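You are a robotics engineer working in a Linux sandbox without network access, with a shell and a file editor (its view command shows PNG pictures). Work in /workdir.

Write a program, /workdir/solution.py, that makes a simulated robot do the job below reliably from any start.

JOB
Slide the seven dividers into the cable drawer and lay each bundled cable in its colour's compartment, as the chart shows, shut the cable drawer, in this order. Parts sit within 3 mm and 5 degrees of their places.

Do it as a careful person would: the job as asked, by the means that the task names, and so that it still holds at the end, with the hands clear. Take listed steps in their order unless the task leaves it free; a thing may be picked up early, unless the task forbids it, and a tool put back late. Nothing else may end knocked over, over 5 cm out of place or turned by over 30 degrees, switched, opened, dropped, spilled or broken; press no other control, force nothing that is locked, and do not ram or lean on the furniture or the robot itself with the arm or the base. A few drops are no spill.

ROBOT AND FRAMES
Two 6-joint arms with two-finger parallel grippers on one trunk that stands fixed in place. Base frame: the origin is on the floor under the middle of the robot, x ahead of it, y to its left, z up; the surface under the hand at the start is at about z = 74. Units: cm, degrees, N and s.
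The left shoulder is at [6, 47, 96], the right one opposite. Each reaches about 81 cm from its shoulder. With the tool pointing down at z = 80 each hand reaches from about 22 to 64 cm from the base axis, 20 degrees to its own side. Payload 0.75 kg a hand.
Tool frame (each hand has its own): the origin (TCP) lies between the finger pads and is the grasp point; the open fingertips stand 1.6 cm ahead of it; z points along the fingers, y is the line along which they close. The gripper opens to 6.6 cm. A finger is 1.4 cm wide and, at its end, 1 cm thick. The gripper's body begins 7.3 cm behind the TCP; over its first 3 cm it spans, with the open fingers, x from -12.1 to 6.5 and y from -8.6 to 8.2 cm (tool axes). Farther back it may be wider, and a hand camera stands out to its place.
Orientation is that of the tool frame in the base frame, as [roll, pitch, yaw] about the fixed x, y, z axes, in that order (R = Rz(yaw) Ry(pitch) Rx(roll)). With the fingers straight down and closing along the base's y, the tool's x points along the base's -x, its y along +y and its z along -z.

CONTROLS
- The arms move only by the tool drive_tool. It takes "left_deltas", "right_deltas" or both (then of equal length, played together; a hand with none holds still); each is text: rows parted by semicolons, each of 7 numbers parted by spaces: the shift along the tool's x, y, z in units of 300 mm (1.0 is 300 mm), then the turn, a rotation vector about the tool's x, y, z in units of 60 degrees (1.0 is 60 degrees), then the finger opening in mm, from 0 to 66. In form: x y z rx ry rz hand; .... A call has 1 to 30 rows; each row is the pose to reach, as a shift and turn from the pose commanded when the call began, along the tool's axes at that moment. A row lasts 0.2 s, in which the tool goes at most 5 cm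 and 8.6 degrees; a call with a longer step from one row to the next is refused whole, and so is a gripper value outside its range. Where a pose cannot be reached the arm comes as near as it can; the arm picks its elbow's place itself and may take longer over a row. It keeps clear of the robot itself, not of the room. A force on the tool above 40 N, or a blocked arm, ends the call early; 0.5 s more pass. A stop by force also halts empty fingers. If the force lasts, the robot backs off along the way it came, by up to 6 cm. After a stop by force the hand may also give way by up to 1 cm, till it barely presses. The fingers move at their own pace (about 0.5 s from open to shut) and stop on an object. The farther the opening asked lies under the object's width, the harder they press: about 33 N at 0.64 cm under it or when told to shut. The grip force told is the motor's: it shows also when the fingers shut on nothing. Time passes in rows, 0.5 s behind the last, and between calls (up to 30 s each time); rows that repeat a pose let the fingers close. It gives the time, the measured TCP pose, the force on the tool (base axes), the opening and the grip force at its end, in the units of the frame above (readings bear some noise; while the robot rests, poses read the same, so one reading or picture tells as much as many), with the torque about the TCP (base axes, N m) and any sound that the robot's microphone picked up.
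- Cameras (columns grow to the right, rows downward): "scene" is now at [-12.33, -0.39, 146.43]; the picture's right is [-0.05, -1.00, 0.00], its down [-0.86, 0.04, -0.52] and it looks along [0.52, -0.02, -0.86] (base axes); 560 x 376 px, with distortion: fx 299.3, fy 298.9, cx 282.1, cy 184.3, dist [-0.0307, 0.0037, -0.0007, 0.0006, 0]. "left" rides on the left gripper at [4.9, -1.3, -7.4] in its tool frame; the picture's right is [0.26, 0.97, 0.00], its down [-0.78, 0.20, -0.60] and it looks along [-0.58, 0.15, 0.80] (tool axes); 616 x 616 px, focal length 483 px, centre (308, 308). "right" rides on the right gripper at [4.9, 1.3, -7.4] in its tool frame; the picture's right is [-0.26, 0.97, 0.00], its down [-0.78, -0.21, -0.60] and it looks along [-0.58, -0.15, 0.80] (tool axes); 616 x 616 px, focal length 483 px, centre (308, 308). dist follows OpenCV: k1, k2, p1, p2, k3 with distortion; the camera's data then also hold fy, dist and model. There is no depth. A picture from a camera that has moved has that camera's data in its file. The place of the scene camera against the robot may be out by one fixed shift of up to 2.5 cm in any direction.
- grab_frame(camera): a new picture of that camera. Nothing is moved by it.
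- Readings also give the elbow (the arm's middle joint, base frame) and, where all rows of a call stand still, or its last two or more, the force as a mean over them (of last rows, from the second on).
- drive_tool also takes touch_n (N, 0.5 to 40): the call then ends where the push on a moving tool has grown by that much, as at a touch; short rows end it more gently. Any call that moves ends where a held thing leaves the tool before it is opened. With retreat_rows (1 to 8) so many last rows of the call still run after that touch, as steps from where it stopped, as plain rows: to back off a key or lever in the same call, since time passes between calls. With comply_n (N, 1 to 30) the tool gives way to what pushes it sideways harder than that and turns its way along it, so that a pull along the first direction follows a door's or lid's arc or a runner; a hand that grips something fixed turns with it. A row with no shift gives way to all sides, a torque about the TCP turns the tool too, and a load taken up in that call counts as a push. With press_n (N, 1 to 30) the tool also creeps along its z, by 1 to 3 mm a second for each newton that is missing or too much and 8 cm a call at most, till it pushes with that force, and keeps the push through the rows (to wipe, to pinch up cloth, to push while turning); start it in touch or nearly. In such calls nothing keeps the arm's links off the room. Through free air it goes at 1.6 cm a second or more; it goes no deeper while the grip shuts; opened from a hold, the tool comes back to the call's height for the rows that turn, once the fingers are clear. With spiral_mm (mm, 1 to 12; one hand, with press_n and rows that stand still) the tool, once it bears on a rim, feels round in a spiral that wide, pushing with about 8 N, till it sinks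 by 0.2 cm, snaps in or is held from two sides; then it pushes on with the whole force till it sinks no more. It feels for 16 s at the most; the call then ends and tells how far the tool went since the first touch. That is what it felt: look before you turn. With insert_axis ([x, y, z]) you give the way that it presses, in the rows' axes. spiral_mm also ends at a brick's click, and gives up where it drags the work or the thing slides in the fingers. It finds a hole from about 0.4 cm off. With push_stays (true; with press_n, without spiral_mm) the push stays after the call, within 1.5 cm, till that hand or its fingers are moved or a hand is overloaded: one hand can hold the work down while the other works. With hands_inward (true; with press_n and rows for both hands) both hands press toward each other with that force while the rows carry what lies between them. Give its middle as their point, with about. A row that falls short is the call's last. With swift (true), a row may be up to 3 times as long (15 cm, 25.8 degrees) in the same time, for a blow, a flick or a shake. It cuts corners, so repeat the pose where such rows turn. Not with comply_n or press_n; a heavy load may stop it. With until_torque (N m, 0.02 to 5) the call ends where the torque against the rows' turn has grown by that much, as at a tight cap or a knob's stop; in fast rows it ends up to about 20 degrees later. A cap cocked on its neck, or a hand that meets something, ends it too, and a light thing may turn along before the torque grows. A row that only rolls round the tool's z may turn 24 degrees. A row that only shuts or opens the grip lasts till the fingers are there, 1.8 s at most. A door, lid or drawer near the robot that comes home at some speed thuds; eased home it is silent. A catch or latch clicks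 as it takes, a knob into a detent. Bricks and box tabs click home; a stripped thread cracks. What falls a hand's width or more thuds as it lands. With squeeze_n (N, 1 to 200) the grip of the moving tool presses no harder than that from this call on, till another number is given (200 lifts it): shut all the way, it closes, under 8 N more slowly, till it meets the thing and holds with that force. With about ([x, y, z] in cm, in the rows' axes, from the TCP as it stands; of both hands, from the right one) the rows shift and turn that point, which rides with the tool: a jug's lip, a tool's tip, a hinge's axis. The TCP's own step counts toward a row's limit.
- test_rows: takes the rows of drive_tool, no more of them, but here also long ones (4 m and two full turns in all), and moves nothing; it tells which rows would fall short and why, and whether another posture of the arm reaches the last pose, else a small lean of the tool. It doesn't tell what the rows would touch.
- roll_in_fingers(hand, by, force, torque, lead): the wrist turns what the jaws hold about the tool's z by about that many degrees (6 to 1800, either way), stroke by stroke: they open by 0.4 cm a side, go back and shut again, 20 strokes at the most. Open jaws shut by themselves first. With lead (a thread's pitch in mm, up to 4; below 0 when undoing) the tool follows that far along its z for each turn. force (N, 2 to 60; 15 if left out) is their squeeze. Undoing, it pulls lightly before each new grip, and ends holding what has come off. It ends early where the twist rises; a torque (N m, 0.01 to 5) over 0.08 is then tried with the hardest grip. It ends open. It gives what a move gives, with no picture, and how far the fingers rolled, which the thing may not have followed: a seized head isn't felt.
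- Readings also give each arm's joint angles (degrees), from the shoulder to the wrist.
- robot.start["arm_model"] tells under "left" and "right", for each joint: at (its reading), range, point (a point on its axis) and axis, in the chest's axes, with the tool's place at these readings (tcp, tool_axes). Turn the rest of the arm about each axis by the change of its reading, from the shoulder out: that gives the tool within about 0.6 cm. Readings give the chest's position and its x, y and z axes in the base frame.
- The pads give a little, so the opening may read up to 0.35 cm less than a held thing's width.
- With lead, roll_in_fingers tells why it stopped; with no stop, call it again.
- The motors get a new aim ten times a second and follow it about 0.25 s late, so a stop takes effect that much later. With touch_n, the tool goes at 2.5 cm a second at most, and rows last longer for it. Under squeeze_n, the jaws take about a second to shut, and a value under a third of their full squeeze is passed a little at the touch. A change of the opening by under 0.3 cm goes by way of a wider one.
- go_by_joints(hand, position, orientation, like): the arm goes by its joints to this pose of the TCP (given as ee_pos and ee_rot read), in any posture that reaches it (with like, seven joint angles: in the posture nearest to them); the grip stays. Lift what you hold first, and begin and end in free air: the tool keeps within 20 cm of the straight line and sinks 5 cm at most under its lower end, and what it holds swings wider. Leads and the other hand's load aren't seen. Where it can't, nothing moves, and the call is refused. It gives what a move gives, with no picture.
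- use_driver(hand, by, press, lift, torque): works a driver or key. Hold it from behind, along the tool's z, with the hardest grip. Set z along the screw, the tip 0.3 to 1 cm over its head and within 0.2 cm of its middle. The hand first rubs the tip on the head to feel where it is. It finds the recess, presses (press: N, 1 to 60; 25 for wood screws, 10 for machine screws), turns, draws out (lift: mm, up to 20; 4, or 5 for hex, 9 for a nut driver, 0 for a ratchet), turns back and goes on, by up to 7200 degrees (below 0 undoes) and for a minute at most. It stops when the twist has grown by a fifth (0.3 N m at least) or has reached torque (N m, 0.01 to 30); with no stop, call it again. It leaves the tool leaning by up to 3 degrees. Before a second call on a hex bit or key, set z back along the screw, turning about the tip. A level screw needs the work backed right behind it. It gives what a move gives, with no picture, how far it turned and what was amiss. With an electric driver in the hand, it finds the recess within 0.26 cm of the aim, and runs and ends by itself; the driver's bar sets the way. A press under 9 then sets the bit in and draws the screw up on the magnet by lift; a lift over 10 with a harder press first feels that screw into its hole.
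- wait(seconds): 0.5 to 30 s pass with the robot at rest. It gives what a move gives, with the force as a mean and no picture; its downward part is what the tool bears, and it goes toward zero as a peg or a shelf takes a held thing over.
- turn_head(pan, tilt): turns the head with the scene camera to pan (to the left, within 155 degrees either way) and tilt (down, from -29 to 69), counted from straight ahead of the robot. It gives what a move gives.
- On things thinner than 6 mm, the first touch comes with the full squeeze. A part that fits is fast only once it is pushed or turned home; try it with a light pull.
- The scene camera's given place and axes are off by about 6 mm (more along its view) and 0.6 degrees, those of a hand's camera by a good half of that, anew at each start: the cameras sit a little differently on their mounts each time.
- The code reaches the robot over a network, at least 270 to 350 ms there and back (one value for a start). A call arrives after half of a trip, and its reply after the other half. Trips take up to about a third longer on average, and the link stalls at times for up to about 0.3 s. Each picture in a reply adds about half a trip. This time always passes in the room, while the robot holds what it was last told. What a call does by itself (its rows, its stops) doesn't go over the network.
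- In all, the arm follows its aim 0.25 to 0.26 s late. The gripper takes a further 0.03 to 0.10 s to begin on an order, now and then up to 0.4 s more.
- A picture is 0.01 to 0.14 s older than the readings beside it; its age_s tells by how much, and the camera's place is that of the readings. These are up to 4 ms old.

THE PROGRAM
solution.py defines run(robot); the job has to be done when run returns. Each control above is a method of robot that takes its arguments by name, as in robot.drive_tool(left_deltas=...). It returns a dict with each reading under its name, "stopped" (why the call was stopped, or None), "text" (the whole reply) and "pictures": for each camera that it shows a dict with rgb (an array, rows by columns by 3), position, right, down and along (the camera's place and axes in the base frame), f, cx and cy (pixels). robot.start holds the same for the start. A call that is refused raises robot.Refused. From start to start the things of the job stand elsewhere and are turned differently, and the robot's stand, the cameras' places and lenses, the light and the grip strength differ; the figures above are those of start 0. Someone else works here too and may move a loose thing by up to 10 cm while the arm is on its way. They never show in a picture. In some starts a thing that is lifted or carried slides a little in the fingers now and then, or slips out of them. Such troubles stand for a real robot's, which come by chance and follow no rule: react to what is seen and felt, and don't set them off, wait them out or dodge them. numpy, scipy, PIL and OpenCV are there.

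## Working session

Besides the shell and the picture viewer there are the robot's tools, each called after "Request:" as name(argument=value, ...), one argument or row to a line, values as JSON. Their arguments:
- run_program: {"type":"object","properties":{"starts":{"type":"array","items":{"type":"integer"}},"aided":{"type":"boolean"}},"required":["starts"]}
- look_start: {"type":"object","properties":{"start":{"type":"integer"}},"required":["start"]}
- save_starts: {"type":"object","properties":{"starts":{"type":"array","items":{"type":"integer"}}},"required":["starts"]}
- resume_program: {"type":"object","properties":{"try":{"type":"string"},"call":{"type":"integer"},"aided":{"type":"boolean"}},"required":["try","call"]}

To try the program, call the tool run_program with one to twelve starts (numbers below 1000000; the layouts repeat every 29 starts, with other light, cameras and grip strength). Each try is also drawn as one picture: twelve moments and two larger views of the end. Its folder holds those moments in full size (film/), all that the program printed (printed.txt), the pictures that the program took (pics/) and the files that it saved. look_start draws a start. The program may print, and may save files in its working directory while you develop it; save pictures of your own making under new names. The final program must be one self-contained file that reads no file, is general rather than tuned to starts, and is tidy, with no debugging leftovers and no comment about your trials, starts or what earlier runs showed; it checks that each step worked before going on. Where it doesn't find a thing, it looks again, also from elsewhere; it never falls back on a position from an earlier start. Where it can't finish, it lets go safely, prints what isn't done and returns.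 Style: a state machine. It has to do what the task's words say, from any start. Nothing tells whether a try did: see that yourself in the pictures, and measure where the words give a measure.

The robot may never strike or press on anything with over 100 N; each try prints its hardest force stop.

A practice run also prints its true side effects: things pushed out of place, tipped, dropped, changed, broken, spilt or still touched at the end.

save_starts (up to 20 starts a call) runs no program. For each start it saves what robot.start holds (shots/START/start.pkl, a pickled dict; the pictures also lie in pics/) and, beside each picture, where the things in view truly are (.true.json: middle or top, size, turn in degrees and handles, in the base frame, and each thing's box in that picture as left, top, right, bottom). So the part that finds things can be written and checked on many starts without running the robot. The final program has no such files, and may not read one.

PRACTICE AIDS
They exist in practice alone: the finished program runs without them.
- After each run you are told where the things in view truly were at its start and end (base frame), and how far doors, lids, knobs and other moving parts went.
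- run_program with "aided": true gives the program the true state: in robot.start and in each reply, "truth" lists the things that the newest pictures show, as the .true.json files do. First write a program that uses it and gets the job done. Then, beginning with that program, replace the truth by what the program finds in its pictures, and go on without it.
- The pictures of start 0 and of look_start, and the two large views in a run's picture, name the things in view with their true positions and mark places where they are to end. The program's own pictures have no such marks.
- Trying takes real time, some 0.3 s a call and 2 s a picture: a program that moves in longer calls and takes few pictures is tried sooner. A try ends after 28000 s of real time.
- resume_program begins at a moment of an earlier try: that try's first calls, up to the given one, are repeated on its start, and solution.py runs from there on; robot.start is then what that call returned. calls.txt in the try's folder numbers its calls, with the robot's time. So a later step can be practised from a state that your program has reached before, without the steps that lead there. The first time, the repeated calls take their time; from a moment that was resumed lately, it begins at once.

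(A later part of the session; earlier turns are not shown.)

```bash
cd /workdir; cat src/b_kin.py src/g_arm.py
```

```text
# ------------------------------------------------------------------ kinematics

UPPER_ARM, FOREARM, WRIST_TO_TCP, TCP_TO_TIP = 30.59, 30.0, 19.97, 1.6
ELBOW_OFFSET = 11.23
SHOULDERS = {'left': np.array([6.0, 47.0, 96.0]), 'right': np.array([6.0, -47.0, 96.0])}
JOINT_SIGNS = {'left': np.array([-1, 1, 1, -1, 1, -1]), 'right': np.ones(6)}
JOINT_LOW = np.array([-172, -100, 14, -172, -102, -172])
JOINT_HIGH = np.array([172, 68.5, 175, 172, 123, 172])


def elbow_and_wrist(side, q):
    waist = turn('z', q[0])
    elbow = SHOULDERS[side] + UPPER_ARM * waist @ turn('y', q[1] + ELBOW_OFFSET)[:, 2]
    return elbow, elbow + FOREARM * waist @ turn('y', q[1] + q[2])[:, 2]


def forward(side, q):
    """The fingertips' pose at these joint angles."""
    R = turn('z', q[0]) @ turn('y', q[1] + q[2]) @ turn('z', q[3]) @ turn('y', q[4]) @ turn('z', q[5])
    return pose(elbow_and_wrist(side, q)[1] + (WRIST_TO_TCP + TCP_TO_TIP) * R[:, 2], R)


def postures(side, T):
    """The joint angles that give this pose, one set for each way of bending the wrist; none if it is too far."""
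    w = T[:3, 3] - (WRIST_TO_TCP + TCP_TO_TIP) * T[:3, 2] - SHOULDERS[side]
    d = np.linalg.norm(w)
    if not 5 < d < UPPER_ARM + FOREARM:
        return []
    slope = np.degrees(np.arccos(w[2] / d))
    upper = slope - np.degrees(np.arccos((UPPER_ARM ** 2 + d * d - FOREARM ** 2) / (2 * UPPER_ARM * d)))
    fore = slope + np.degrees(np.arccos((FOREARM ** 2 + d * d - UPPER_ARM ** 2) / (2 * FOREARM * d)))
    M = (turn('z', heading(w)) @ turn('y', fore)).T @ T[:3, :3]
    arm = [heading(w), upper - ELBOW_OFFSET, fore - upper + ELBOW_OFFSET]
    roll, spin = heading(M[:, 2]), heading([-M[2, 0], M[2, 1]])
    bend = np.degrees(np.arccos(np.clip(M[2, 2], -1, 1)))
    return [np.array(arm + [roll, bend, spin]), np.array(arm + [wrap(roll + 180), -bend, wrap(spin + 180)])]


def in_range(q):
    return (q > JOINT_LOW).all() and (q < JOINT_HIGH).all()


def nearest_posture(side, T, like):
    return min(postures(side, T), key=lambda q: np.abs(q - like).sum(), default=None)


# ------------------------------------------------------------------ the arms

OPEN, SHUT = 6.6, 0.0
TCP = pose([0, 0, -TCP_TO_TIP])
TIP_OFFSET = pose([0.4, 0, -0.1])
NOTHING = np.zeros((0, 3))
STRETCHED = 27


class Setback(Exception):
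    """A step did not work as meant; the state machine decides what to do about it."""


class Arm:
    """One arm.  Its poses are in the world frame, once it has been calibrated against the drawer."""

    def __init__(self, robot, side, room):
        self.robot, self.side, self.room, self.sign = robot, side, room, 1 if side == 'left' else -1
        self.take(robot.start)
        first = robot.start.get('pictures', {}).get(side) or robot.grab_frame(camera=side)['pictures'][side]
        self.read_mount = inverse(forward(side, self.joints)) @ Picture(first).camera
        self.mount = inverse(TIP_OFFSET) @ self.read_mount
        self.offsets, self.shift = np.zeros(6), np.zeros(3)
        self.aim = forward(side, self.joints)
        self.sense, self.bias = np.zeros(6), np.zeros((2, 6))
        self.opening, self.load, self.held = OPEN, NOTHING, None
        self.random = np.random.default_rng(0)

    def take(self, reply):
        """Note the readings of a reply."""
        self.gap = reply[f'{self.side}_finger_gap']
        self.force = np.array(reply[f'{self.side}_force'])
        self.joints = np.delete(reply[f'{self.side}_joint angles'], 2) * JOINT_SIGNS[self.side]
        rotation = Rotation.from_euler('xyz', reply[f'{self.side}_ee_rot'], degrees=True).as_matrix()
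        self.read = pose(reply[f'{self.side}_ee_pos'], rotation) @ inverse(TCP)
        self.refine_joints(self.read)

    def refine_joints(self, read):
        finer = nearest_posture(self.side, read, self.joints)
        if finer is not None and np.abs(finer - self.joints).max() < 2:
            self.joints = finer

    def pose_at(self, q):
        return shifted(forward(self.side, q + self.offsets), self.shift) @ TIP_OFFSET

    @property
    def pose(self):
        return self.pose_at(self.joints)

    def postures(self, T):
        found = postures(self.side, shifted(T @ inverse(TIP_OFFSET), -self.shift))
        return [q - self.offsets for q in found if in_range(q - self.offsets)]

    def look(self, fingers=(-1, 1)):
        picture = Picture(self.robot.grab_frame(camera=self.side)['pictures'][self.side])
        self.refine_joints(picture.camera @ inverse(self.read_mount))
        picture.joints, picture.camera = self.joints, self.pose @ self.mount
        picture.mask_fingers(self.mount, self.gap, fingers)
        return picture

    def calibrate(self, sightings):
        """Fit the joints' zero errors and the shoulder's place to (joint angles, true camera pose) pairs.

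        Returns the distance that is left for each pair."""
        def errors(x):
            self.offsets, self.shift = x[:6], x[6:]
            return np.array([to_vector(inverse(self.pose_at(q)) @ camera @ inverse(self.mount)) for q, camera in sightings])

        def misfit(x):
            return np.r_[(errors(x) / np.repeat([0.15, 0.3], 3)).ravel(), x / [1.2, 0.7, 0.7, 4, 4, 4, 2, 2, 1]]

        return np.linalg.norm(errors(least_squares(misfit, np.zeros(9), loss='soft_l1').x)[:, :3], axis=1)

    # Planning

    def next_posture(self, T, q):
        """The posture next to q for this pose; with the wrist nearly straight, one that comes close to it."""
        exact = min(self.postures(T), key=lambda other: np.abs(other - q).sum(), default=None)
        if exact is not None and np.abs(exact - q).max() < 15:
            return exact
        if abs(q[4]) > 25:
            return None

        def misfit(other):
            return np.r_[to_vector(inverse(T) @ self.pose_at(other)) * np.repeat([10, 1], 3), 0.1 * (other - q)]

        near = least_squares(misfit, q, method='lm', xtol=1e-4).x
        return near if in_range(near) and np.abs(misfit(near)[:6]).max() < 3 else None

    def line(self, start, goals, step=2.0):
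        """Postures along straight lines through the goals, or None if the arm cannot follow them."""
        path, T = [start], self.pose_at(start)
        for goal in goals:
            v = to_vector(inverse(T) @ goal)
            count = int(np.ceil(max(np.linalg.norm(v[:3]) / step, np.linalg.norm(v[3:]) / 5, 0.1)))
            for k in range(1, count + 1):
                path.append(self.next_posture(blend(T, goal, k / count), path[-1]))
                if path[-1] is None:
                    return None
            T = goal
        return path[1:]

    def sweep(self, corners):
        """Postures along straight lines in joint space, near enough to each other to be rows of a call."""
        path = [corners[0]]
        for start, end in zip(corners, corners[1:]):
            count = 1 + int(np.abs(end - start).max() / 7)
            while True:
                leg = np.linspace(start, end, count + 1)
                poses = [forward(self.side, q) @ TCP for q in leg]
                steps = np.array([to_vector(inverse(A) @ B) for A, B in zip(poses, poses[1:])]).reshape(-1, 2, 3)
                excess = (np.linalg.norm(steps, axis=2) / [3.6, 6.8]).max()
                if excess <= 1:
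                    break
                count = 1 + int(count * excess)
            path += list(leg[1:])
        return path[1:]

    def clearance(self, path, gap=None, load=None, ignore=()):
        """For each posture, the room that is left around the arm, the hand and what it carries."""
        hand = np.concatenate([hand_points(self.gap if gap is None else gap), self.load if load is None else load])
        joints = np.array([elbow_and_wrist(self.side, q) for q in path]) + self.shift
        forearm = joints[:, :1] + np.linspace(0, 1, 8)[:, None] * (joints[:, 1:] - joints[:, :1])
        return np.minimum(self.room.clearance(np.array([apply(self.pose_at(q), hand) for q in path]), ignore),
                          self.room.clearance(forearm, ignore) - LINK_RADIUS)

    def posture_for(self, goals, margin=0.0, **shape):
        """The handiest posture at the first goal from which the arm gets through the others, or None."""
        for q in sorted(self.postures(goals[0]), key=lambda q: abs(q[3]) + 0.3 * abs(q[5])):
            path = self.line(q, goals)
            if path and min(p[2] for p in path) > STRETCHED and self.clearance(path, **shape).min() > margin:
                return q
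        return None

    def strain(self, T):
        """How near this pose brings the arm to being stretched, folded, twisted or straight in the wrist."""
        return min((max(0, 35 - abs(q[4])) / 8 + max(0, 55 - q[2], q[2] - 135) / 15 + abs(q[3]) / 90 + abs(q[5]) / 180
                    for q in self.postures(T)), default=np.inf)

    def viewpoint(self, target, attitudes, distance=24.0):
        """A posture, in the first of the attitudes that is free, with the target in sight clear of the fingers."""
        for R in attitudes:
            q = self.posture_for([pose(target - R @ apply(self.mount, np.array([0, -0.25, 1]) * distance), R)], 2.0, gap=OPEN)
            if q is not None:
                return q
        return None

    def raised(self, q, height):
        """The posture whose wrist stands higher by this much, with the wrist's joints as they are."""
        lifted = self.postures(shifted(self.pose_at(q), [0, 0, height]))
        return np.r_[lifted[0][:3], q[3:]] if lifted else q + [0, -height, 0, 0, 0, 0]

    def detours(self, start, goal, tries):
        yield []
        for height in (4, 8, 14):
            yield from ([self.raised((start + goal) / 2, height)], [self.raised(start, height), self.raised(goal, height)])
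        for spread in np.linspace(0.3, 1.5, tries):
            middle = (start + goal) / 2 + [0, -8, 0, 0, 0, 0] + self.random.normal(0, [15, 15, 15, 25, 25, 25]) * spread
            middle = np.clip(middle, JOINT_LOW + 1, JOINT_HIGH - 1)
            yield [self.raised(start, 4), middle, self.raised(goal, 4)] if self.random.random() < 0.5 else [middle]

    def route(self, goal):
        """A path to this posture that keeps a margin, which narrows towards its ends."""
        ends = self.clearance([self.joints, goal])
        for margin, tries in ((3.0, 20), (1.5, 60), (0.7, 150)):
            for vias in self.detours(self.joints, goal, tries):
                path = self.sweep([self.joints, *vias, goal])
                growth = 0.1 * margin * (np.arange(len(path)) - 1)
                needed = np.minimum(margin, np.minimum(ends[0] + growth, ends[1] + growth[::-1]))
                if all(map(in_range, vias)) and (self.clearance(path) > needed).all():
                    return path
        raise Setback(f'the {self.side} arm finds no free way')

    # Moving

    def lag(self, q, sense):
        """How far gravity and friction leave each joint from its aim when it moves in this sense."""
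        upper = UPPER_ARM * np.sin(np.radians(q[1] + ELBOW_OFFSET)) / 30
        weight = forward(self.side, q) @ [0, 0, -13, 1]
        fore = (weight[:3] - SHOULDERS[self.side]) @ turn('z', q[0])[:, 0] / 30 - upper
        load = 0.78 * upper + 0.57 * fore
        wrist = [forward(self.side, q)[2, 2] - forward(self.side, q + np.eye(6)[j])[2, 2] for j in (3, 4)]
        sag = np.array([0, load, 0.37, 31 * wrist[0], 33 * wrist[1], 0])
        friction = np.array([0.15, 0.36 + 0.38 * abs(load), 0.36, 0.1, 0.13, 0.07])
        return sag - sense * friction + self.bias[(sense > 0).astype(int), range(6)]

    def drive(self, aims, opening=None, **options):
        """Send the aims as rows.  Returns whether they ran to their end."""
        self.opening = self.opening if opening is None else opening
        aims = subdivided([self.aim] + aims)
        for first in range(0, len(aims), 30):
            batch = aims[first:first + 30]
            rows = [to_vector(inverse(self.aim @ TCP) @ T @ TCP) / np.repeat([30, 60], 3) for T in batch]
            text = ';'.join(' '.join(f'{x:.6f}' for x in row) + f' {10 * self.opening:.1f}' for row in rows)
            reply = self.robot.drive_tool(**{f'{self.side}_deltas': text}, **options)
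            self.take(reply)
            finished = not reply['stopped'] and 'out of reach' not in reply['text']
            self.aim = batch[-1] if finished else self.read
            if self.held is not None and (self.gap < 0.1 or 'left the tool' in str(reply['stopped'])):
                raise Setback(f'the {self.side} hand lost what it held')
            if not finished:
                return False
        return True

    def follow(self, path, opening=None, touching=False, **options):
        """Drive through the postures, allowing for the joints' lag."""
        aims, turning = [], self.joints
        start = self.joints  #dbg
        for q in path:
            moving = np.abs(q - turning) > [0.05, 0.1, 0.1, 0.15, 0.15, 0.15]
            self.sense, turning = np.where(moving, np.sign(q - turning), self.sense), np.where(moving, q, turning)
            aims.append(forward(self.side, q - self.lag(q, self.sense)))
        finished = self.drive(aims + aims[-1:], opening, **options)
        dump('follow', self.side, np.array(path), start, self.joints, self.sense, self.bias.copy(), touching, finished, np.array([q - self.lag(q, self.sense) for q in path[-1:]]))  #dbg
        if finished and not touching:
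            error = np.clip(self.joints - path[-1], -0.6, 0.6)
            self.bias[(self.sense > 0).astype(int), range(6)] += error * [0.6, 0.6, 0.6, 0.25, 0.25, 0.25]
        return finished

    def move(self, *goals, step=2.0, touching=False, **options):
        """Go in straight lines through the goals; only a move that is meant to touch may end early."""
        path = self.line(self.joints, goals, step)
        if path is None:
            raise Setback(f'the {self.side} arm cannot get there')
        if not self.follow(path, touching=touching, **options) and not touching:
            raise Setback(f'the {self.side} arm was stopped')

    def settle(self, goal, within=0.2, tries=3):
        """Correct until the fingertips are within this distance of the goal."""
        for _ in range(tries):
            if np.linalg.norm(self.pose[:3, 3] - goal[:3, 3]) > within:
                self.move(goal)

    def travel(self, q, opening=None):
        """Go through free air to this posture."""
        if q is None:
            raise Setback(f'the {self.side} arm cannot get there')
        for _ in range(3):
            finished = self.follow(self.route(q) + [q], opening)
            if finished and (np.abs(self.joints - q) < [5, 5, 5, 30, 8, 30]).all():
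                return
            log('   travel off', self.joints, q)  #dbg
        raise Setback(f'the {self.side} arm was held up on its way')

    def rise(self, height):
        """Go straight up, as far towards this height as the arm can."""
        for part in (1, 0.6, 0.3):
            path = self.line(self.joints, [shifted(self.pose, [0, 0, part * height])], 1.0)
            if path:
                self.follow(path, touching=True)
                return

    def park(self):
        """Stand by the arm's own shoulder, clear of the other arm and of the head's view."""
        T = pose([22, 45 * self.sign, 104], attitude())
        if np.linalg.norm(self.pose[:3, 3] - T[:3, 3]) > 6:
            self.travel(self.posture_for([T], load=NOTHING))

    def grip(self, opening, **options):
        self.drive([self.aim] * 3, opening, **options)

    def hold(self, held, solid):
        """Note that a thing of this shape sits in the hand with this pose."""
        self.held, self.load = from_vector(to_vector(held)), apply(held, box_points(solid, 2.5))

    def let_go(self, opening):
        self.held, self.load = None, NOTHING
        self.grip(opening)


def subdivided(poses):
    """The poses after the first, with more put in wherever a step is too long for one row."""
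    rows = []
    for A, B in zip(poses, poses[1:]):
        step = to_vector(inverse(A @ TCP) @ B @ TCP)
        count = 1 + int(max(np.linalg.norm(step[:3]) / 4.8, np.linalg.norm(step[3:]) / 8.3))
        rows += [blend(A, B, k / count) for k in range(1, count + 1)]
    return rows
```

```bash
cd /workdir; cat src/d_vision.py src/e_drawer.py src/f_divider.py
```

```text
# ------------------------------------------------------------------ pictures and model fitting

class Picture:
    """A picture without distortion.  `camera` is its pose; `free` is False where fingers hide the view."""

    def __init__(self, data):
        rgb = np.ascontiguousarray(data['rgb'])
        self.f, self.centre = float(data['f']), np.float32([data['cx'], data['cy']]) - 0.5
        if 'dist' in data:
            K = np.array([[self.f, 0, self.centre[0]], [0, data['fy'], self.centre[1]], [0, 0, 1]])
            square = np.array([[self.f, 0, self.centre[0]], [0, self.f, self.centre[1]], [0, 0, 1]])
            rgb = cv2.undistort(rgb, K, np.array(data['dist'], float), None, square)
        self.rgb = cv2.GaussianBlur(rgb.astype(np.float32), (0, 0), 0.6)
        axes = np.array([data['right'], data['down'], data['along']]).T
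        self.camera = pose(data['position'], Rotation.from_matrix(axes).as_matrix())
        self.free = np.ones(rgb.shape[:2], bool)

    def pixels(self, points):
        """Where points given in the camera's frame fall."""
        return self.centre + self.f * points[..., :2] / np.maximum(points[..., 2:], 0.1)

    def project(self, points):
        return self.pixels(apply(inverse(self.camera), points))

    def shows(self, pixels, margin=4):
        (rows, columns), u, v = self.free.shape, pixels[..., 0], pixels[..., 1]
        inside = (u > margin) & (u < columns - 1 - margin) & (v > margin) & (v < rows - 1 - margin)
        return inside & self.free[(v * inside).astype(int), (u * inside).astype(int)]

    def on_level(self, pixels, z):
        """The points at height z that these pixels look at."""
        rays = np.concatenate([(pixels - self.centre) / self.f, np.ones_like(pixels[..., :1])], -1)
        rays = rays @ self.camera[:3, :3].T
        return self.camera[:3, 3] + rays * (z - self.camera[2, 3]) / np.minimum(rays[..., 2:], -0.02)

    def outline_of(self, points, margin=0):
        """The pixels that a convex thing covers, given points on its edges."""
        covered, seen = np.zeros(self.free.shape, np.uint8), apply(inverse(self.camera), points)
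        if (seen[:, 2] > 1).any():
            cv2.fillConvexPoly(covered, cv2.convexHull(self.pixels(seen[seen[:, 2] > 1]).round().astype(np.int32)), 1)
        return cv2.dilate(covered, np.ones((2 * margin + 1,) * 2, np.uint8)) > 0

    def mask(self, T, solids, margin=5):
        for solid in solids:
            self.free &= ~self.outline_of(apply(T, box_points(solid, 1.0)), margin)

    def mask_fingers(self, mount, gap, sides=(-1, 1)):
        hand = self.camera @ inverse(mount)
        self.free = ~np.any([self.outline_of(apply(hand, finger_points(FINGER, side, gap)), 5) for side in sides], axis=0)


def sample(image, pixels):
    pixels = np.asarray(pixels, np.float32)
    grid = pixels.reshape(len(pixels), -1, 2)
    values = cv2.remap(image, grid, None, cv2.INTER_LINEAR, borderMode=cv2.BORDER_REPLICATE)
    return values.reshape(pixels.shape[:-1] + image.shape[2:])


def edge_points(edges, spacing):
    """Points spread along the edges, and the edges' directions there."""
    lengths = np.linalg.norm(edges[:, 1] - edges[:, 0], axis=1)
    counts = np.maximum(3, lengths / spacing).astype(int)
    which = np.repeat(np.arange(len(edges)), counts)
    part = np.concatenate([np.arange(1, n + 1) / (n + 1) for n in counts])[:, None]
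    start, along = edges[which, 0], edges[which, 1] - edges[which, 0]
    return start + part * along, along / lengths[which, None]


def unhidden(eye, points, hiding):
    """Which points show from the eye, past these groups of boxes: (pose, boxes)."""
    shown = np.ones(len(points), bool)
    for T, solids in ((T, np.array(solids)) for T, solids in hiding if len(solids)):
        start = apply(inverse(T), eye)
        rays = (apply(inverse(T), points) - start)[:, None] + 1e-9
        a, b = (solids[:, 0] + 0.02 - start) / rays, (solids[:, 1] - 0.02 - start) / rays
        enter, leave = np.minimum(a, b).max(2), np.maximum(a, b).min(2)
        shown &= ~((enter < leave) & (enter < 1) & (leave > 0)).any(1)
    return shown


def edge_strength(picture, pixels, along, radius):
    """Colour contrast across each point's edge, at offsets of up to `radius` pixels."""
    normals = along[:, ::-1] * [1, -1]
    offsets = np.arange(-radius - 1, radius + 1.01, 0.25)
    line = pixels[:, None] + offsets[:, None] * normals[:, None]
    values = sum(sample(picture.rgb, line + k * along[:, None]) for k in (-3, -1.5, 0, 1.5, 3)) / 5
    values /= values.mean(1, keepdims=True) + 15
    return np.linalg.norm(values[:, 4:] - values[:, :-4], axis=2), offsets[2:-2], normals


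def find_edges(picture, pixels, along, radius):
    """The strongest edge near each point: its pixel, the normal, and whether there is one."""
    strength, offsets, normals = edge_strength(picture, pixels, along, radius)
    peaks = np.zeros_like(strength)
    inner = strength[:, 2:-2]
    peaks[:, 2:-2] = inner * (inner >= strength[:, 1:-3]) * (inner >= strength[:, 3:-1])
    best = np.clip((peaks / (1 + (offsets / radius) ** 2)).argmax(1), 2, len(offsets) - 3)
    before, at, after = (strength[np.arange(len(best)), best + k] for k in (-2, 0, 2))
    shift = offsets[best] + np.clip(0.25 * (before - after) / (before - 2 * at + after - 1e-6), -0.3, 0.3)
    return pixels + shift[:, None] * normals, normals, peaks[np.arange(len(best)), best] > 0.035


def adjust(picture, T, points, pixels, normals, prior, weight, noise):
    """Move T (thing to camera) so that the points fall on the pixels, as measured along the normals."""
    for _ in range(5):
        seen = apply(T, points)
        errors = ((picture.pixels(seen) - pixels) * normals).sum(1)
        slope = np.c_[normals, -(normals * seen[:, :2]).sum(1) / seen[:, 2]] * picture.f / seen[:, 2:] @ T[:3, :3]
        J = np.c_[slope, np.radians(np.cross(points, slope))]
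        trust = J.T / (noise ** 2 + errors ** 2)
        information = trust @ J + weight
        T = T @ from_vector(-np.linalg.solve(information, trust @ errors + weight @ to_vector(inverse(prior) @ T)))
    return T, errors, information


class Fit:
    """A thing's pose in the camera's frame, refined until its edges lie on those of the picture.

    `hiding` lists groups of boxes, with their poses in the thing's frame, that may hide some of the edges."""

    def __init__(self, picture, T, edges, hiding, spread, radii, prior=None, spacing=0.4):
        prior = T if prior is None else prior
        weight = np.diag(1 / np.square(spread)) if np.ndim(spread) == 1 else np.linalg.inv(spread)
        points, directions = edge_points(edges, spacing)
        self.T, self.count, self.share, self.covariance = T, 0, 0.0, np.linalg.inv(weight)
        for radius in radii:
            pixels = picture.pixels(apply(self.T, points))
            use = picture.shows(pixels) & (apply(self.T, points)[:, 2] > 2)
            use[use] = unhidden(inverse(self.T)[:3, 3], points[use], hiding)
            if use.sum() < 8:
                return
            along = picture.pixels(apply(self.T, points[use] + 0.01 * directions[use])) - pixels[use]
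            along /= np.linalg.norm(along, axis=1, keepdims=True) + 1e-12
            found, normals, ok = find_edges(picture, pixels[use], along, radius)
            self.T, errors, information = adjust(picture, self.T, points[use][ok], found[ok], normals[ok],
                                                 prior, weight, max(0.5, radius / 4))
            self.count = int((np.abs(errors) < 0.8).sum())
            self.share, self.covariance = self.count / use.sum(), np.linalg.inv(information)


def fit_mount(pictures, mount, gap):
    """The camera's pose on the hand, corrected by where the open fingers stand dark in all the pictures."""
    shadow = copy.copy(pictures[0])
    shadow.rgb = np.minimum(np.max([p.rgb.max(2) for p in pictures], axis=0), 130)[..., None].repeat(3, 2)
    shadow.free = np.ones_like(shadow.free)
    edges = np.concatenate([finger_points(FINGER_OUTLINE, side, gap) for side in (-1, 1)])
    fit = Fit(shadow, inverse(mount), edges, [], [0.5, 0.5, 0.3, 0.3, 0.3, 0.3], (45, 20, 8, 3, 2), spacing=0.08)
    return inverse(fit.T) if fit.share > 0.5 else None


# ------------------------------------------------------------------ seeing the drawer

LABEL_COLOURS = np.array([[1, 1, 1], [.65, .66, .7], [.17, .17, .18], [.45, .68, .98], [.4, .75, .5],
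                          [.95, .85, .35], [.95, .62, .78], [.78, .15, .15]])


def find_labels(picture):
    """The white-rimmed labels that show whole: (corners, colour's name)."""
    pale = (picture.rgb[..., 2] > 0.55 * picture.rgb[..., 0] + 2) & (picture.rgb.max(2) > 60)
    outlines, _ = cv2.findContours(pale.astype(np.uint8), cv2.RETR_LIST, cv2.CHAIN_APPROX_NONE)
    labels = []
    for outline in outlines:
        area = -cv2.contourArea(outline, True)
        if not 200 < area < 14000:
            continue
        hull = cv2.convexHull(outline)
        quad = cv2.approxPolyDP(hull, 0.035 * cv2.arcLength(hull, True), True)
        if len(quad) != 4 or abs(cv2.contourArea(quad) / area - 1) > 0.15:
            continue
        quad = quad[:, 0].astype(float)
        middle = quad.mean(0)
        if quad.min() < 2 or quad.max() > len(picture.rgb) - 3:
            continue
        inside = np.median(sample(picture.rgb, middle + 0.4 * (quad - middle)), axis=0)
        rim = np.median(sample(picture.rgb, middle + 0.9 * ((quad + np.roll(quad, 1, 0)) / 2 - middle)), axis=0)
        misfit = np.linalg.norm(LABEL_COLOURS - inside / (rim + 1), axis=1)
        if misfit.min() < 0.3:
            labels.append((quad, COLOURS[misfit.argmin()]))
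    return labels


def pose_from_labels(picture, guess, order):
    """The drawer's pose in the camera's frame from its labels' corners, starting from a rough guess."""
    matches = []
    for quad, colour in find_labels(picture):
        corners = label_corners(order.index(colour))
        expected = picture.pixels(apply(guess, corners))
        quad = min((np.roll(q, k, 0) for q in (quad, quad[::-1]) for k in range(4)),
                   key=lambda q: np.abs(q - q.mean(0) - expected + expected.mean(0)).sum())
        size = np.linalg.norm(np.ptp(expected, axis=0))
        if np.abs(quad - quad.mean(0) - expected + expected.mean(0)).max() < 0.2 * size:
            matches.append((corners, quad, (quad - expected).mean(0), size))
    groups = [[m for m in matches if np.linalg.norm(m[2] - seed[2]) < 0.6 * seed[3]] for seed in matches]
    group = max(groups, key=len, default=[])
    if not group:
        return None
    points, pixels = (np.repeat(np.concatenate([m[k] for m in group]), 2, axis=0) for k in (0, 1))
    normals, T = np.tile(np.eye(2), (len(points) // 2, 1)), guess
    for noise in (40, 6, 2):
        T = adjust(picture, T, points, pixels, normals, guess, np.diag([0.01] * 3 + [0.1] * 3), noise)[0]
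    return T


def fit_drawer(picture, guess, order):
    """Fit of the open drawer in a hand's picture, from a rough guess; or None."""
    edges, hiding, spread = DRAWER_EDGES, [(np.eye(4), DRAWER_SOLIDS + [CABINET_ROOF])], [5, 5, 5, 4, 4, 4]
    start = pose_from_labels(picture, guess, order)
    if start is None:
        return None
    labels = Fit(picture, start, LABEL_RIMS, hiding, spread, (6, 3, 2), guess)
    row = pose([LABEL_X, 0, LABEL_Z])
    tilts = [labels.T @ row @ pose(rotation=turn('y', tilt)) @ inverse(row) for tilt in (0, -2, 2, -4, 4)]
    fit = max((Fit(picture, T, edges, hiding, spread, (5, 3, 2), guess) for T in tilts), key=lambda f: f.count)
    return fit if labels.share > 0.55 and labels.count >= 30 and fit.share > 0.45 else None


def track_drawer(picture, drawer, filled, slide=0.4):
    """The drawer's pose, if the picture shows it close to this one or slid by up to so much; else None."""
    edges, eye = DRAWER_EDGES, apply(inverse(drawer), picture.camera[:3, 3])
    for y in map(groove_y, filled):
        far_side = y + np.sign(y - eye[1]) * (DIVIDER[1] / 2 - 0.02)
        edges = np.concatenate([edges, [[[x, far_side, DIVIDER[2] - 0.03] for x in (-BLOCK_X, BLOCK_X)]]])
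    guess = inverse(picture.camera) @ drawer
    poses = guess @ pose_grid(span(slide, 0.1), span(0.3, 0.1), span(0.2, 0.2), [0], [0], [0])
    seed = poses[outline_scores(picture, poses, edges).argmax()]
    hiding = [(np.eye(4), DRAWER_SOLIDS + divider_solids(filled)), (inverse(seed) @ guess, [CABINET_ROOF])]
    fit = Fit(picture, seed, edges, hiding, [slide, 0.1, 0.1, 0.15, 0.15, 0.15], (6, 3, 2), guess)
    log('  track', to_vector(inverse(guess) @ fit.T), fit.count, round(fit.share, 2))  #dbg
    off = apply(inverse(guess) @ fit.T, eye * [0, 1, 0]) - eye * [0, 1, 0]
    return picture.camera @ fit.T if fit.count > 50 and fit.share > 0.62 and (np.abs(off) < [slide + 0.2, 0.6, 0.6]).all() else None


# ------------------------------------------------------------------ seeing dividers

BEVEL = 0.06


def divider_edges(eye):
    """The edges of a divider that show from this place in its frame: its outline, then the creases."""
    facing = np.where(np.abs(eye) > DIVIDER / 2, np.sign(eye), 0)
    half = DIVIDER / 2 - [BEVEL, 0, BEVEL]
    outline, creases = [], []
    for along, a, b in ((0, 1, 2), (2, 0, 1), (1, 0, 2)):
        for sign_a in (-1, 1):
            for sign_b in (-1, 1):
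                ends = np.zeros((2, 3))
                ends[:, along], ends[:, a], ends[:, b] = (-half[along], half[along]), sign_a * half[a], sign_b * half[b]
                faces = int(facing[a] == sign_a) + int(facing[b] == sign_b)
                if faces:
                    (outline if faces == 1 else creases).append(ends)
    return np.array(outline), np.array(creases).reshape(-1, 2, 3)


def outline_scores(picture, poses, edges, spacing=0.5, reach=2.0):
    """For each pose (thing to camera), the mean contrast across those parts of the edges that show."""
    points, directions = edge_points(edges, spacing)
    points, ahead = points.astype(np.float32), (points + 0.05 * directions).astype(np.float32)
    shades = np.log(picture.rgb + 15)
    scores = []
    for batch in np.array_split(poses.astype(np.float32), 1 + len(poses) // 1500):
        rotations, origins = batch[:, :3, :3].transpose(0, 2, 1), batch[:, None, :3, 3]
        pixels = picture.pixels(points @ rotations + origins)
        along = picture.pixels(ahead @ rotations + origins) - pixels
        across = along[..., ::-1] * np.float32([reach, -reach]) / (np.hypot(along[..., :1], along[..., 1:]) + 1e-9)
        contrast = np.abs(sample(shades, pixels + across) - sample(shades, pixels - across)) @ np.ones(3, np.float32)
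        shown = picture.shows(pixels)
        scores.append((np.minimum(2 * contrast, 1) * shown).sum(1) / np.maximum(shown.sum(1), 0.3 * len(points)))
    return np.concatenate(scores)


def pose_grid(*ranges):
    """All small motions whose shifts and turns are drawn from these six lists."""
    v = np.stack(np.meshgrid(*ranges, indexing='ij'), -1).reshape(-1, 6).astype(float)
    grid = np.tile(np.eye(4), (len(v), 1, 1))
    grid[:, :3, :3], grid[:, :3, 3] = Rotation.from_rotvec(v[:, 3:], degrees=True).as_matrix(), v[:, :3]
    return grid


def span(limit, step):
    return np.arange(-round(limit / step), round(limit / step) + 1) * step


def fit_divider(picture, guess, grid, spread, about=np.eye(4), hiding=()):
    """A divider's pose in the world, and the fit, searched on a grid of motions of the frame `about` on it."""
    T = inverse(picture.camera) @ guess @ about
    outline, creases = (apply(inverse(about), edges) for edges in divider_edges(apply(inverse(guess), picture.camera[:3, 3])))
    edges, poses = np.concatenate([outline, creases]), T @ grid
    seeds = poses[np.argsort(-outline_scores(picture, poses, edges, reach=4))[:8]]
    hiding = [(inverse(guess @ about) @ frame, solids) for frame, solids in hiding]
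    fits = [Fit(picture, seed, outline, hiding, spread, (6, 3, 2), T, spacing=0.08) for seed in seeds]
    scores = outline_scores(picture, np.array([fit.T for fit in fits]), edges, spacing=0.08, reach=2.5)
    fit = fits[np.argmax(scores * [fit.share for fit in fits])]
    return picture.camera @ fit.T @ inverse(about), fit
```

```bash
cd /workdir; cat src/f_z_colour.py src/f_zz_scene.py src/f_zzz_stray.py
```

```text
# ------------------------------------------------------------------ seeing things by their colour

# Log brightness, red over green and blue over green, each against the table top.
TONES = {'table': [(0, 0, 0), (-0.6, 0, 0)], 'lining': [(-0.7, 0.49, -0.49)], 'wood': [(-0.4, 0.15, -0.23)],
         'case': [(-1.7, 0.55, -0.25), (-1.4, 0.3, -0.05), (-1.6, 1.0, -0.3)],
         'neutral': [(0.2, -0.05, 0.09), (-0.6, -0.06, 0.14), (-1.15, -0.01, 0.03), (-1.6, 0.08, 0.04)],
         'blue': [(-0.4, -0.33, 0.36)], 'green': [(-0.45, -0.4, -0.19)], 'yellow': [(-0.3, 0.07, -0.6)],
         'pink': [(-0.2, 0.32, 0.24)], 'red': [(-0.5, 0.6, 0.02), (-1.0, 1.0, 0.02)]}
NEUTRALS = {'white': 0.11, 'grey': -0.25, 'black': -1.12}
USUAL_TABLE = np.array([5.1, 0.05, -0.16])
CABLE = np.array([10.2, 3.0, 2.3])
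CABLE_OUTLINE = [box(-5.0, 5.0, -0.8, 0.8, -0.3, 0.3)] + [box(s * 1.5, s * 4.2, -1.3, 1.3, -0.5, 0.5) for s in (-1, 1)]


def tones_of(rgb):
    shades = np.log(rgb + 6)
    return np.stack([shades.mean(-1), shades[..., 0] - shades[..., 1], shades[..., 2] - shades[..., 1]], -1)


def kinds_of(tones):
    """For each of these tones, given against the table's, the index of the nearest kind of surface."""
    return np.argmin([np.square((tones[..., None, :] - known) * [0.15, 1, 1]).sum(-1).min(-1) for known in TONES.values()], axis=0)


class Plan:
    """A picture laid out on the xy plane of a frame, with the kind of surface that shows in each cell."""

    def __init__(self, picture, frame, half_x, half_y, step, hiding=()):
        self.frame, self.step, self.eye = frame, step, apply(inverse(frame), picture.camera[:3, 3])
        self.cells = np.stack(np.meshgrid(span(half_x, step), span(half_y, step), [0.0]), -1)[:, :, 0]
        pixels = picture.project(apply(frame, self.cells))
        self.known = picture.shows(pixels)
        for T, solids in hiding:
            self.known &= ~self.shadow(T, solids)
        self.rgb = sample(picture.rgb, pixels)
        tones, table = tones_of(self.rgb), USUAL_TABLE
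        for tolerance in (0.12, 0.06):
            bare = self.known & (np.abs(tones - table) < [1, tolerance, tolerance]).all(-1)
            table = np.median(tones[bare], axis=0) if bare.sum() > 0.2 * self.known.sum() > 0 else table
        self.table_tone, self.tones, self.kinds = table, tones - table, kinds_of(tones - table)

    def mask(self, kind):
        return self.known & (self.kinds == list(TONES).index(kind))

    def shadow(self, T, solids, reach=None):
        """The cells that these boxes cover as seen from the camera; with a reach, only so many round the origin."""
        shape = self.known.shape if reach is None else (2 * reach + 1,) * 2
        covered = np.zeros(shape, np.uint8)
        for solid in solids:
            rays = apply(inverse(self.frame) @ T, box_points(solid, 1000)) - self.eye
            points = self.eye + rays * self.eye[2] / np.maximum(-rays[:, 2:], 0.05 * self.eye[2])
            corners = (points[:, :2] / self.step + (np.array(shape[::-1]) - 1) / 2) * 16
            cv2.fillConvexPoly(covered, cv2.convexHull(corners.round().astype(np.int32)), 1, shift=4)
        return covered > 0

    def keep_to_table(self):
        """Leave out all that lies off the table.  Returns the table's outline in the world."""
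        _, parts, sizes, _ = cv2.connectedComponentsWithStats(self.mask('table').astype(np.uint8), connectivity=4)
        hull = cv2.convexHull(cv2.findNonZero((parts == 1 + sizes[1:, -1].argmax()).astype(np.uint8)))
        self.known &= cv2.fillConvexPoly(np.zeros(parts.shape, np.uint8), hull, 1) > 0
        return apply(self.frame, self.cells[hull[:, 0, 1], hull[:, 0, 0]])[:, :2].astype(np.float32)

    def drop_bulky(self, kind):
        """Leave out patches of this kind that are too wide for a cable."""
        inner = cv2.distanceTransform(self.mask(kind).astype(np.uint8), cv2.DIST_L2, 3) * self.step
        apart = cv2.distanceTransform((inner < 2.7).astype(np.uint8), cv2.DIST_L2, 3) * self.step
        self.kinds[apart < 5] = -1

    def match(self, kind, solids, angles):
        """The pose on the plane at which these boxes best cover the cells of this kind, and its score."""
        mask, known = self.mask(kind).astype(np.float32), self.known.astype(np.float32)
        reach = int((np.abs(solids).max() * 1.4 + 3) / self.step)
        best = (None, -np.inf)
        for angle in angles:
            T = pose(rotation=turn('z', angle))
            inside = self.shadow(self.frame @ T, solids, reach)
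            distance = cv2.distanceTransform((~inside).astype(np.uint8), cv2.DIST_L2, 3) * self.step
            scores = correlate(mask - 0.3 * known, inside) / 0.7 - correlate(mask, np.abs(distance - 1) < 0.6)
            if scores.max() > best[1]:
                best = (self.frame @ shifted(T, self.cells.reshape(-1, 3)[scores.argmax()]), scores.max())
        return best


def correlate(image, kernel):
    return cv2.filter2D(image, -1, (kernel / kernel.sum()).astype(np.float32), borderType=cv2.BORDER_CONSTANT)


def flat(length, width):
    return [box(-length / 2, length / 2, -width / 2, width / 2, 0, 0)]


def cable_kind(colour):
    return 'neutral' if colour in NEUTRALS else colour


def fit_cable(picture, guess, colour, reach=2.5, swing=24, hiding=()):
    """The pose of a cable that lies near the guess, in the same plane, and how well it shows."""
    plan = Plan(picture, guess, CABLE[0] / 2 + reach + 1, CABLE[1] / 2 + reach + 3, 0.1, hiding)
    plan.drop_bulky(cable_kind(colour))
    rough = plan.match(cable_kind(colour), CABLE_OUTLINE, span(swing, 6))[0]
    return plan.match(cable_kind(colour), CABLE_OUTLINE, heading((inverse(guess) @ rough)[:3, 0]) + span(4, 1))


def find_cables(plan, colours):
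    """The poses of those of these cables that show in a plan, by colour."""
    found, neutrals = {}, []
    names = [colour for colour in colours if colour in NEUTRALS]
    plan.drop_bulky('neutral')
    for colour in [*colours, *names[:1]]:
        T, score = plan.match(cable_kind(colour), flat(9.6, 2.1), range(0, 180, 6))
        log('  cable', colour, T[:2, 3], round(heading(T[:3, 0])), round(score, 2))  #dbg
        if score < 0.35:
            continue
        inside, near, around = (plan.shadow(T, flat(9 + rim, 1.4 + rim)) for rim in (0, 3, 6))
        plan.kinds[near] = -1
        if colour in NEUTRALS:
            light = [plan.tones[around & plan.mask(kind), 0] - TONES[kind][0][0] for kind in ('table', 'lining')]
            neutrals.append((T, np.median(plan.tones[inside, 0]) - np.median(np.concatenate(light + [[0]])), score))
        else:
            found[colour] = T
    if neutrals:
        poses, shades, scores = zip(*neutrals)
        log('  neutrals', np.array(shades), np.array(scores))  #dbg
        misfits = np.abs(np.subtract.outer(shades, [NEUTRALS[name] for name in names]))
        pairs = zip(*linear_sum_assignment(np.minimum(misfits, 0.5) - 0.5 * np.array(scores)[:, None]))
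        found.update({names[k]: poses[i] for i, k in pairs if misfits[i, k] < 0.3})
    return found


# ------------------------------------------------------------------ the view from the head

RACK_PITCH, RACK_Z = 3.1, 76.6
RACK_BLOCK = box(-3.6, 3.6, -11.1, 11.1, TABLE_Z - RACK_Z, 75.8 - RACK_Z)


def locate_drawer(picture):
    """The open drawer's pose and the camera's pose that agrees with the drawer's known height; or None."""
    plan = Plan(picture, pose([55, 0, FLOOR_Z + WALL_TOP]), 25, 65, 0.4)
    rough, score = plan.match('lining', flat(13.5, 48), [0])
    if score < 0.2:
        return None
    edges = [([x, -PANEL_Y, z], [x, PANEL_Y, z]) for x, z in ((PANEL_X, PANEL_FOOT), (-HALF_INSIDE, PANEL_TOP))]
    edges += [([x, -SIDE_IN, z], [x, SIDE_IN, z]) for x, z in ((BACK_OUT, WALL_TOP), (BLOCK_X, 0))]
    for s in (-1, 1):
        edges.append(([-HALF_INSIDE, s * SIDE_OUT, WALL_TOP], [BLOCK_X, s * SIDE_OUT, WALL_TOP]))
        edges.append(([PANEL_X, s * PANEL_Y, PANEL_FOOT], [PANEL_X, s * PANEL_Y, PANEL_TOP]))
    edges = np.concatenate([edges, LABEL_RIMS])
    guess = inverse(picture.camera) @ shifted(rough, [0.5, 0, -WALL_TOP])
    poses = guess @ pose_grid(span(3, 0.3), span(1.5, 0.3), [0], [0], [0], span(3, 1))
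    seed = poses[outline_scores(picture, poses, edges, reach=1.2).argmax()]
    fit = Fit(picture, seed, edges, [], [3, 3, 2, 0.4, 0.05, 1], (3, 2, 1.5, 1.5), guess, spacing=0.2)
    drawer = level(picture.camera @ fit.T, FLOOR_Z)
    log('  drawer', score, (picture.camera @ fit.T)[:3, 3], fit.count, fit.share)  #dbg
    return (drawer, drawer @ inverse(fit.T)) if fit.share > 0.5 else None


def depth_of(picture, open_drawer):
    """How far the drawer is pushed in, from where the head's picture shows its front."""
    edges = np.array([([x, -SIDE_IN, z], [x, SIDE_IN, z]) for x, z in ((PANEL_X, PANEL_FOOT), (-HALF_INSIDE, PANEL_TOP))] +
                     [([PANEL_X, y, PANEL_FOOT], [PANEL_X, y, PANEL_TOP]) for y in (-PANEL_Y, PANEL_Y)])
    depths = np.arange(-1, TRAVEL + 1, 0.1)
    scores = outline_scores(picture, inverse(picture.camera) @ open_drawer @ pose_grid(depths, *[[0]] * 5), edges, reach=1.0)
    log('  depth', depths[scores.argmax()], scores.max(), np.sort(scores[np.abs(depths - depths[scores.argmax()]) > 1.5])[-1])  #dbg
    return depths[scores > scores.max() - 0.02].mean()


def read_chart(picture, drawer):
    """The compartments' colours from left to right, as the chart on the cabinet draws them; or None."""
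    plan = Plan(picture, drawer @ pose([CABINET_X + 8, 0, 21], turn('y', -70) @ turn('z', -90)), 26, 14, 0.2)
    paper = np.percentile(plan.rgb.reshape(-1, 3), 85, axis=0)
    drawn = (plan.rgb[..., 0] / paper[0] > 1.12 * plan.rgb[..., 1] / paper[1]) & plan.known
    boxes = cv2.connectedComponentsWithStats(drawn.astype(np.uint8))[2][1:]
    if not len(boxes):
        return None
    left, top, width, height, _ = boxes[boxes[:, -1].argmax()]
    bands = [[(left + width * (0.5 + 0.1185 * (k - 3.5)), top + height / 2 + rise) for rise in (-2, 0, 2)] for k in range(8)]
    misfits = np.linalg.norm(sample(plan.rgb, bands).mean(1)[:, None] / paper - LABEL_COLOURS, axis=2)
    cells, colours = linear_sum_assignment(misfits)
    log('  chart', width, height, misfits[cells, colours])  #dbg
    return tuple(COLOURS[k] for k in colours) if misfits[cells, colours].mean() < 0.25 else None


def in_slot(slot):
    """A divider's pose in the rack's frame."""
    return pose([0, (3 - slot) * RACK_PITCH, 0])


def rack_solids(slots):
    return [RACK_BLOCK] + [DIVIDER_BOX + in_slot(slot)[:3, 3] for slot in slots]


def fit_rack(picture, guess, slots, swing, hiding):
    """The rack's pose, with dividers in these slots, from its outline near the guess; and how well it fits."""
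    for reach, step, angles in ((26, 0.4, span(swing, 4)), (19, 0.2, span(3, 1))):
        guess, score = Plan(picture, guess, reach, reach, step, hiding).match('wood', rack_solids(slots), angles)
    return guess, score


def locate_rack(picture, slots, hiding):
    """The pose of the rack, which has dividers in these slots; or None."""
    plan = Plan(picture, pose([45, 0, RACK_Z]), 25, 70, 0.6, hiding)
    plan.keep_to_table()
    rough = plan.match('wood', rack_solids(slots), span(60, 10))[0]
    rack, score = fit_rack(picture, rough, slots, 16, hiding)
    log('  rack', rack[:2, 3], heading(rack[:3, 0]), score)  #dbg
    return rack if score > 0.45 else None


# ------------------------------------------------------------------ things that lie any way round

DIVIDER_FACE = np.array([[x, 0, z] for x in span(7, 1) for z in span(1.6, 0.8)])
DIVIDER_RIM = np.array([[1, 0, 1], [1, 0, -1], [-1, 0, -1], [-1, 0, 1]]) * DIVIDER / 2


def evidence(picture, near, kind, explained):
    """For each pixel, how much it speaks for a stray thing of this kind, beside the known ones (pose, solids)."""
    kinds = kinds_of(tones_of(picture.rgb) - Plan(picture, pose(near), 25, 40, 0.5).table_tone)
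    worth = np.float32([1 if name == kind else -1 if name in ('table', 'lining') else -0.4 for name in TONES])[kinds]
    for T, solids in explained:
        for solid in solids:
            covered = picture.outline_of(apply(T, box_points(solid, 2.0)), int(0.012 * picture.f))
            worth[covered] = np.minimum(worth[covered], 0)
    worth[~picture.free] = 0
    worth[[0, -1]] = worth[:, [0, -1]] = 0
    return cv2.GaussianBlur(worth, (0, 0), 0.004 * picture.f)


def search_pose(rate, tried, spreads):
    """The best rated pose that evolves from these rows of x, y, z, yaw, pitch and roll, and its row."""
    random = np.random.default_rng(0)
    for spread in spreads:
        poses = np.tile(np.eye(4, dtype=np.float32), (len(tried), 1, 1))
        poses[:, :3, :3], poses[:, :3, 3] = Rotation.from_euler('ZYX', tried[:, 3:], degrees=True).as_matrix(), tried[:, :3]
        best = np.argsort(-rate(poses))[:int(20 + 200 * spread)]
        parents = tried[random.choice(best, 3000)]
        tried = np.r_[tried[best], parents + spread * random.normal(0, [1, 1, 0.8, 7, 5, 14], parents.shape)]
    return poses[best[0]].astype(float), tried[0]


def scattered(near, reach, highest, seed):
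    low, high = np.r_[near[:2] - reach, TABLE_Z + 0.2, 0, -20, 0], np.r_[near[:2] + reach, highest, 180, 20, 180]
    return np.random.default_rng(seed).uniform(low, high, (20000, 6))


def refine_divider(pictures, T, known):
    """A divider's pose fitted to the edges in several pictures, and the share of its outline that they show."""
    for radii in ((9, 6), (5, 3), (3, 2)):
        spread, fits = np.diag(np.square([1, 1, 1, 10, 4, 4])), []
        for picture in pictures:
            outline = divider_edges(apply(inverse(T), picture.camera[:3, 3]))[0]
            hiding = [(inverse(T) @ frame, solids) for frame, solids in known]
            fits.append(Fit(picture, inverse(picture.camera) @ T, outline, hiding, spread, radii, spacing=0.1))
            T, spread = picture.camera @ fits[-1].T, fits[-1].covariance + np.diag(np.square([0.1] * 3 + [0.3] * 3))
    return T, np.mean([fit.share * min(1, fit.count / 120) for fit in fits])


def find_stray_divider(pictures, near, reach, known, likely=()):
    """The pose of a divider near this point, beside the known things, and how well it shows."""
    views = [(picture, evidence(picture, near, 'wood', known)) for picture in pictures]
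    rim = np.array([(DIVIDER_RIM[k - 1], DIVIDER_RIM[k]) for k in range(4)])
    room = Room()
    room.put('table', np.eye(4), [TABLE])
    for k, (T, solids) in enumerate(known):
        room.put(k, T, [solid for solid in solids if solid is not RACK_BLOCK])

    def by_colour(poses):
        points = np.float32(DIVIDER_FACE) @ poses[:, :3, :3].transpose(0, 2, 1) + poses[:, None, :3, 3]
        rating = -0.3 * np.maximum(0, TABLE_Z + 0.1 - points[..., 2].min(1)) - 0.1 * np.maximum(0, poses[:, 2, 3] - TABLE_Z - 8)
        for picture, worth in views:
            rays = poses[:, :3, 3] - picture.camera[:3, 3]
            facing = np.abs((rays * poses[:, :3, 1]).sum(1)) / np.linalg.norm(rays, axis=1)
            rating += (facing + 0.1) * sample(worth, picture.project(points)).mean(1) / len(views)
        return rating

    def by_edges_too(poses):
        contrasts = [outline_scores(picture, inverse(picture.camera) @ poses, rim, 0.8, 5) for picture in pictures]
        return by_colour(poses) + 0.5 * np.mean(contrasts, axis=0)

    guesses = list(likely)
    for seed in range(3):
        rough = search_pose(by_colour, scattered(near, reach, TABLE_Z + 7, seed), (1, 1, 0.8, 0.6, 0.4, 0.3, 0.2))
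        guesses += [rough[0], search_pose(by_edges_too, rough[1][None], (1, 0.6, 0.4, 0.3, 0.2, 0.1, 0))[0]]
    found = [refine_divider(pictures, guess, known) for guess in guesses]
    for (T, share), g in zip(found, guesses):  #dbg
        log('     guess', g[:3, 3], eul(g), '->', T[:3, 3], eul(T), round(share, 2), by_colour(np.float32([T])), room.clearance(apply(T, DIVIDER_FACE)))  #dbg
    plausible = [(T, share) for T, share in found
                 if by_colour(np.float32([T]))[0] > -0.03 and room.clearance(apply(T, DIVIDER_FACE)) > -0.1]
    return max(plausible, key=lambda pair: pair[1], default=(None, 0))
```

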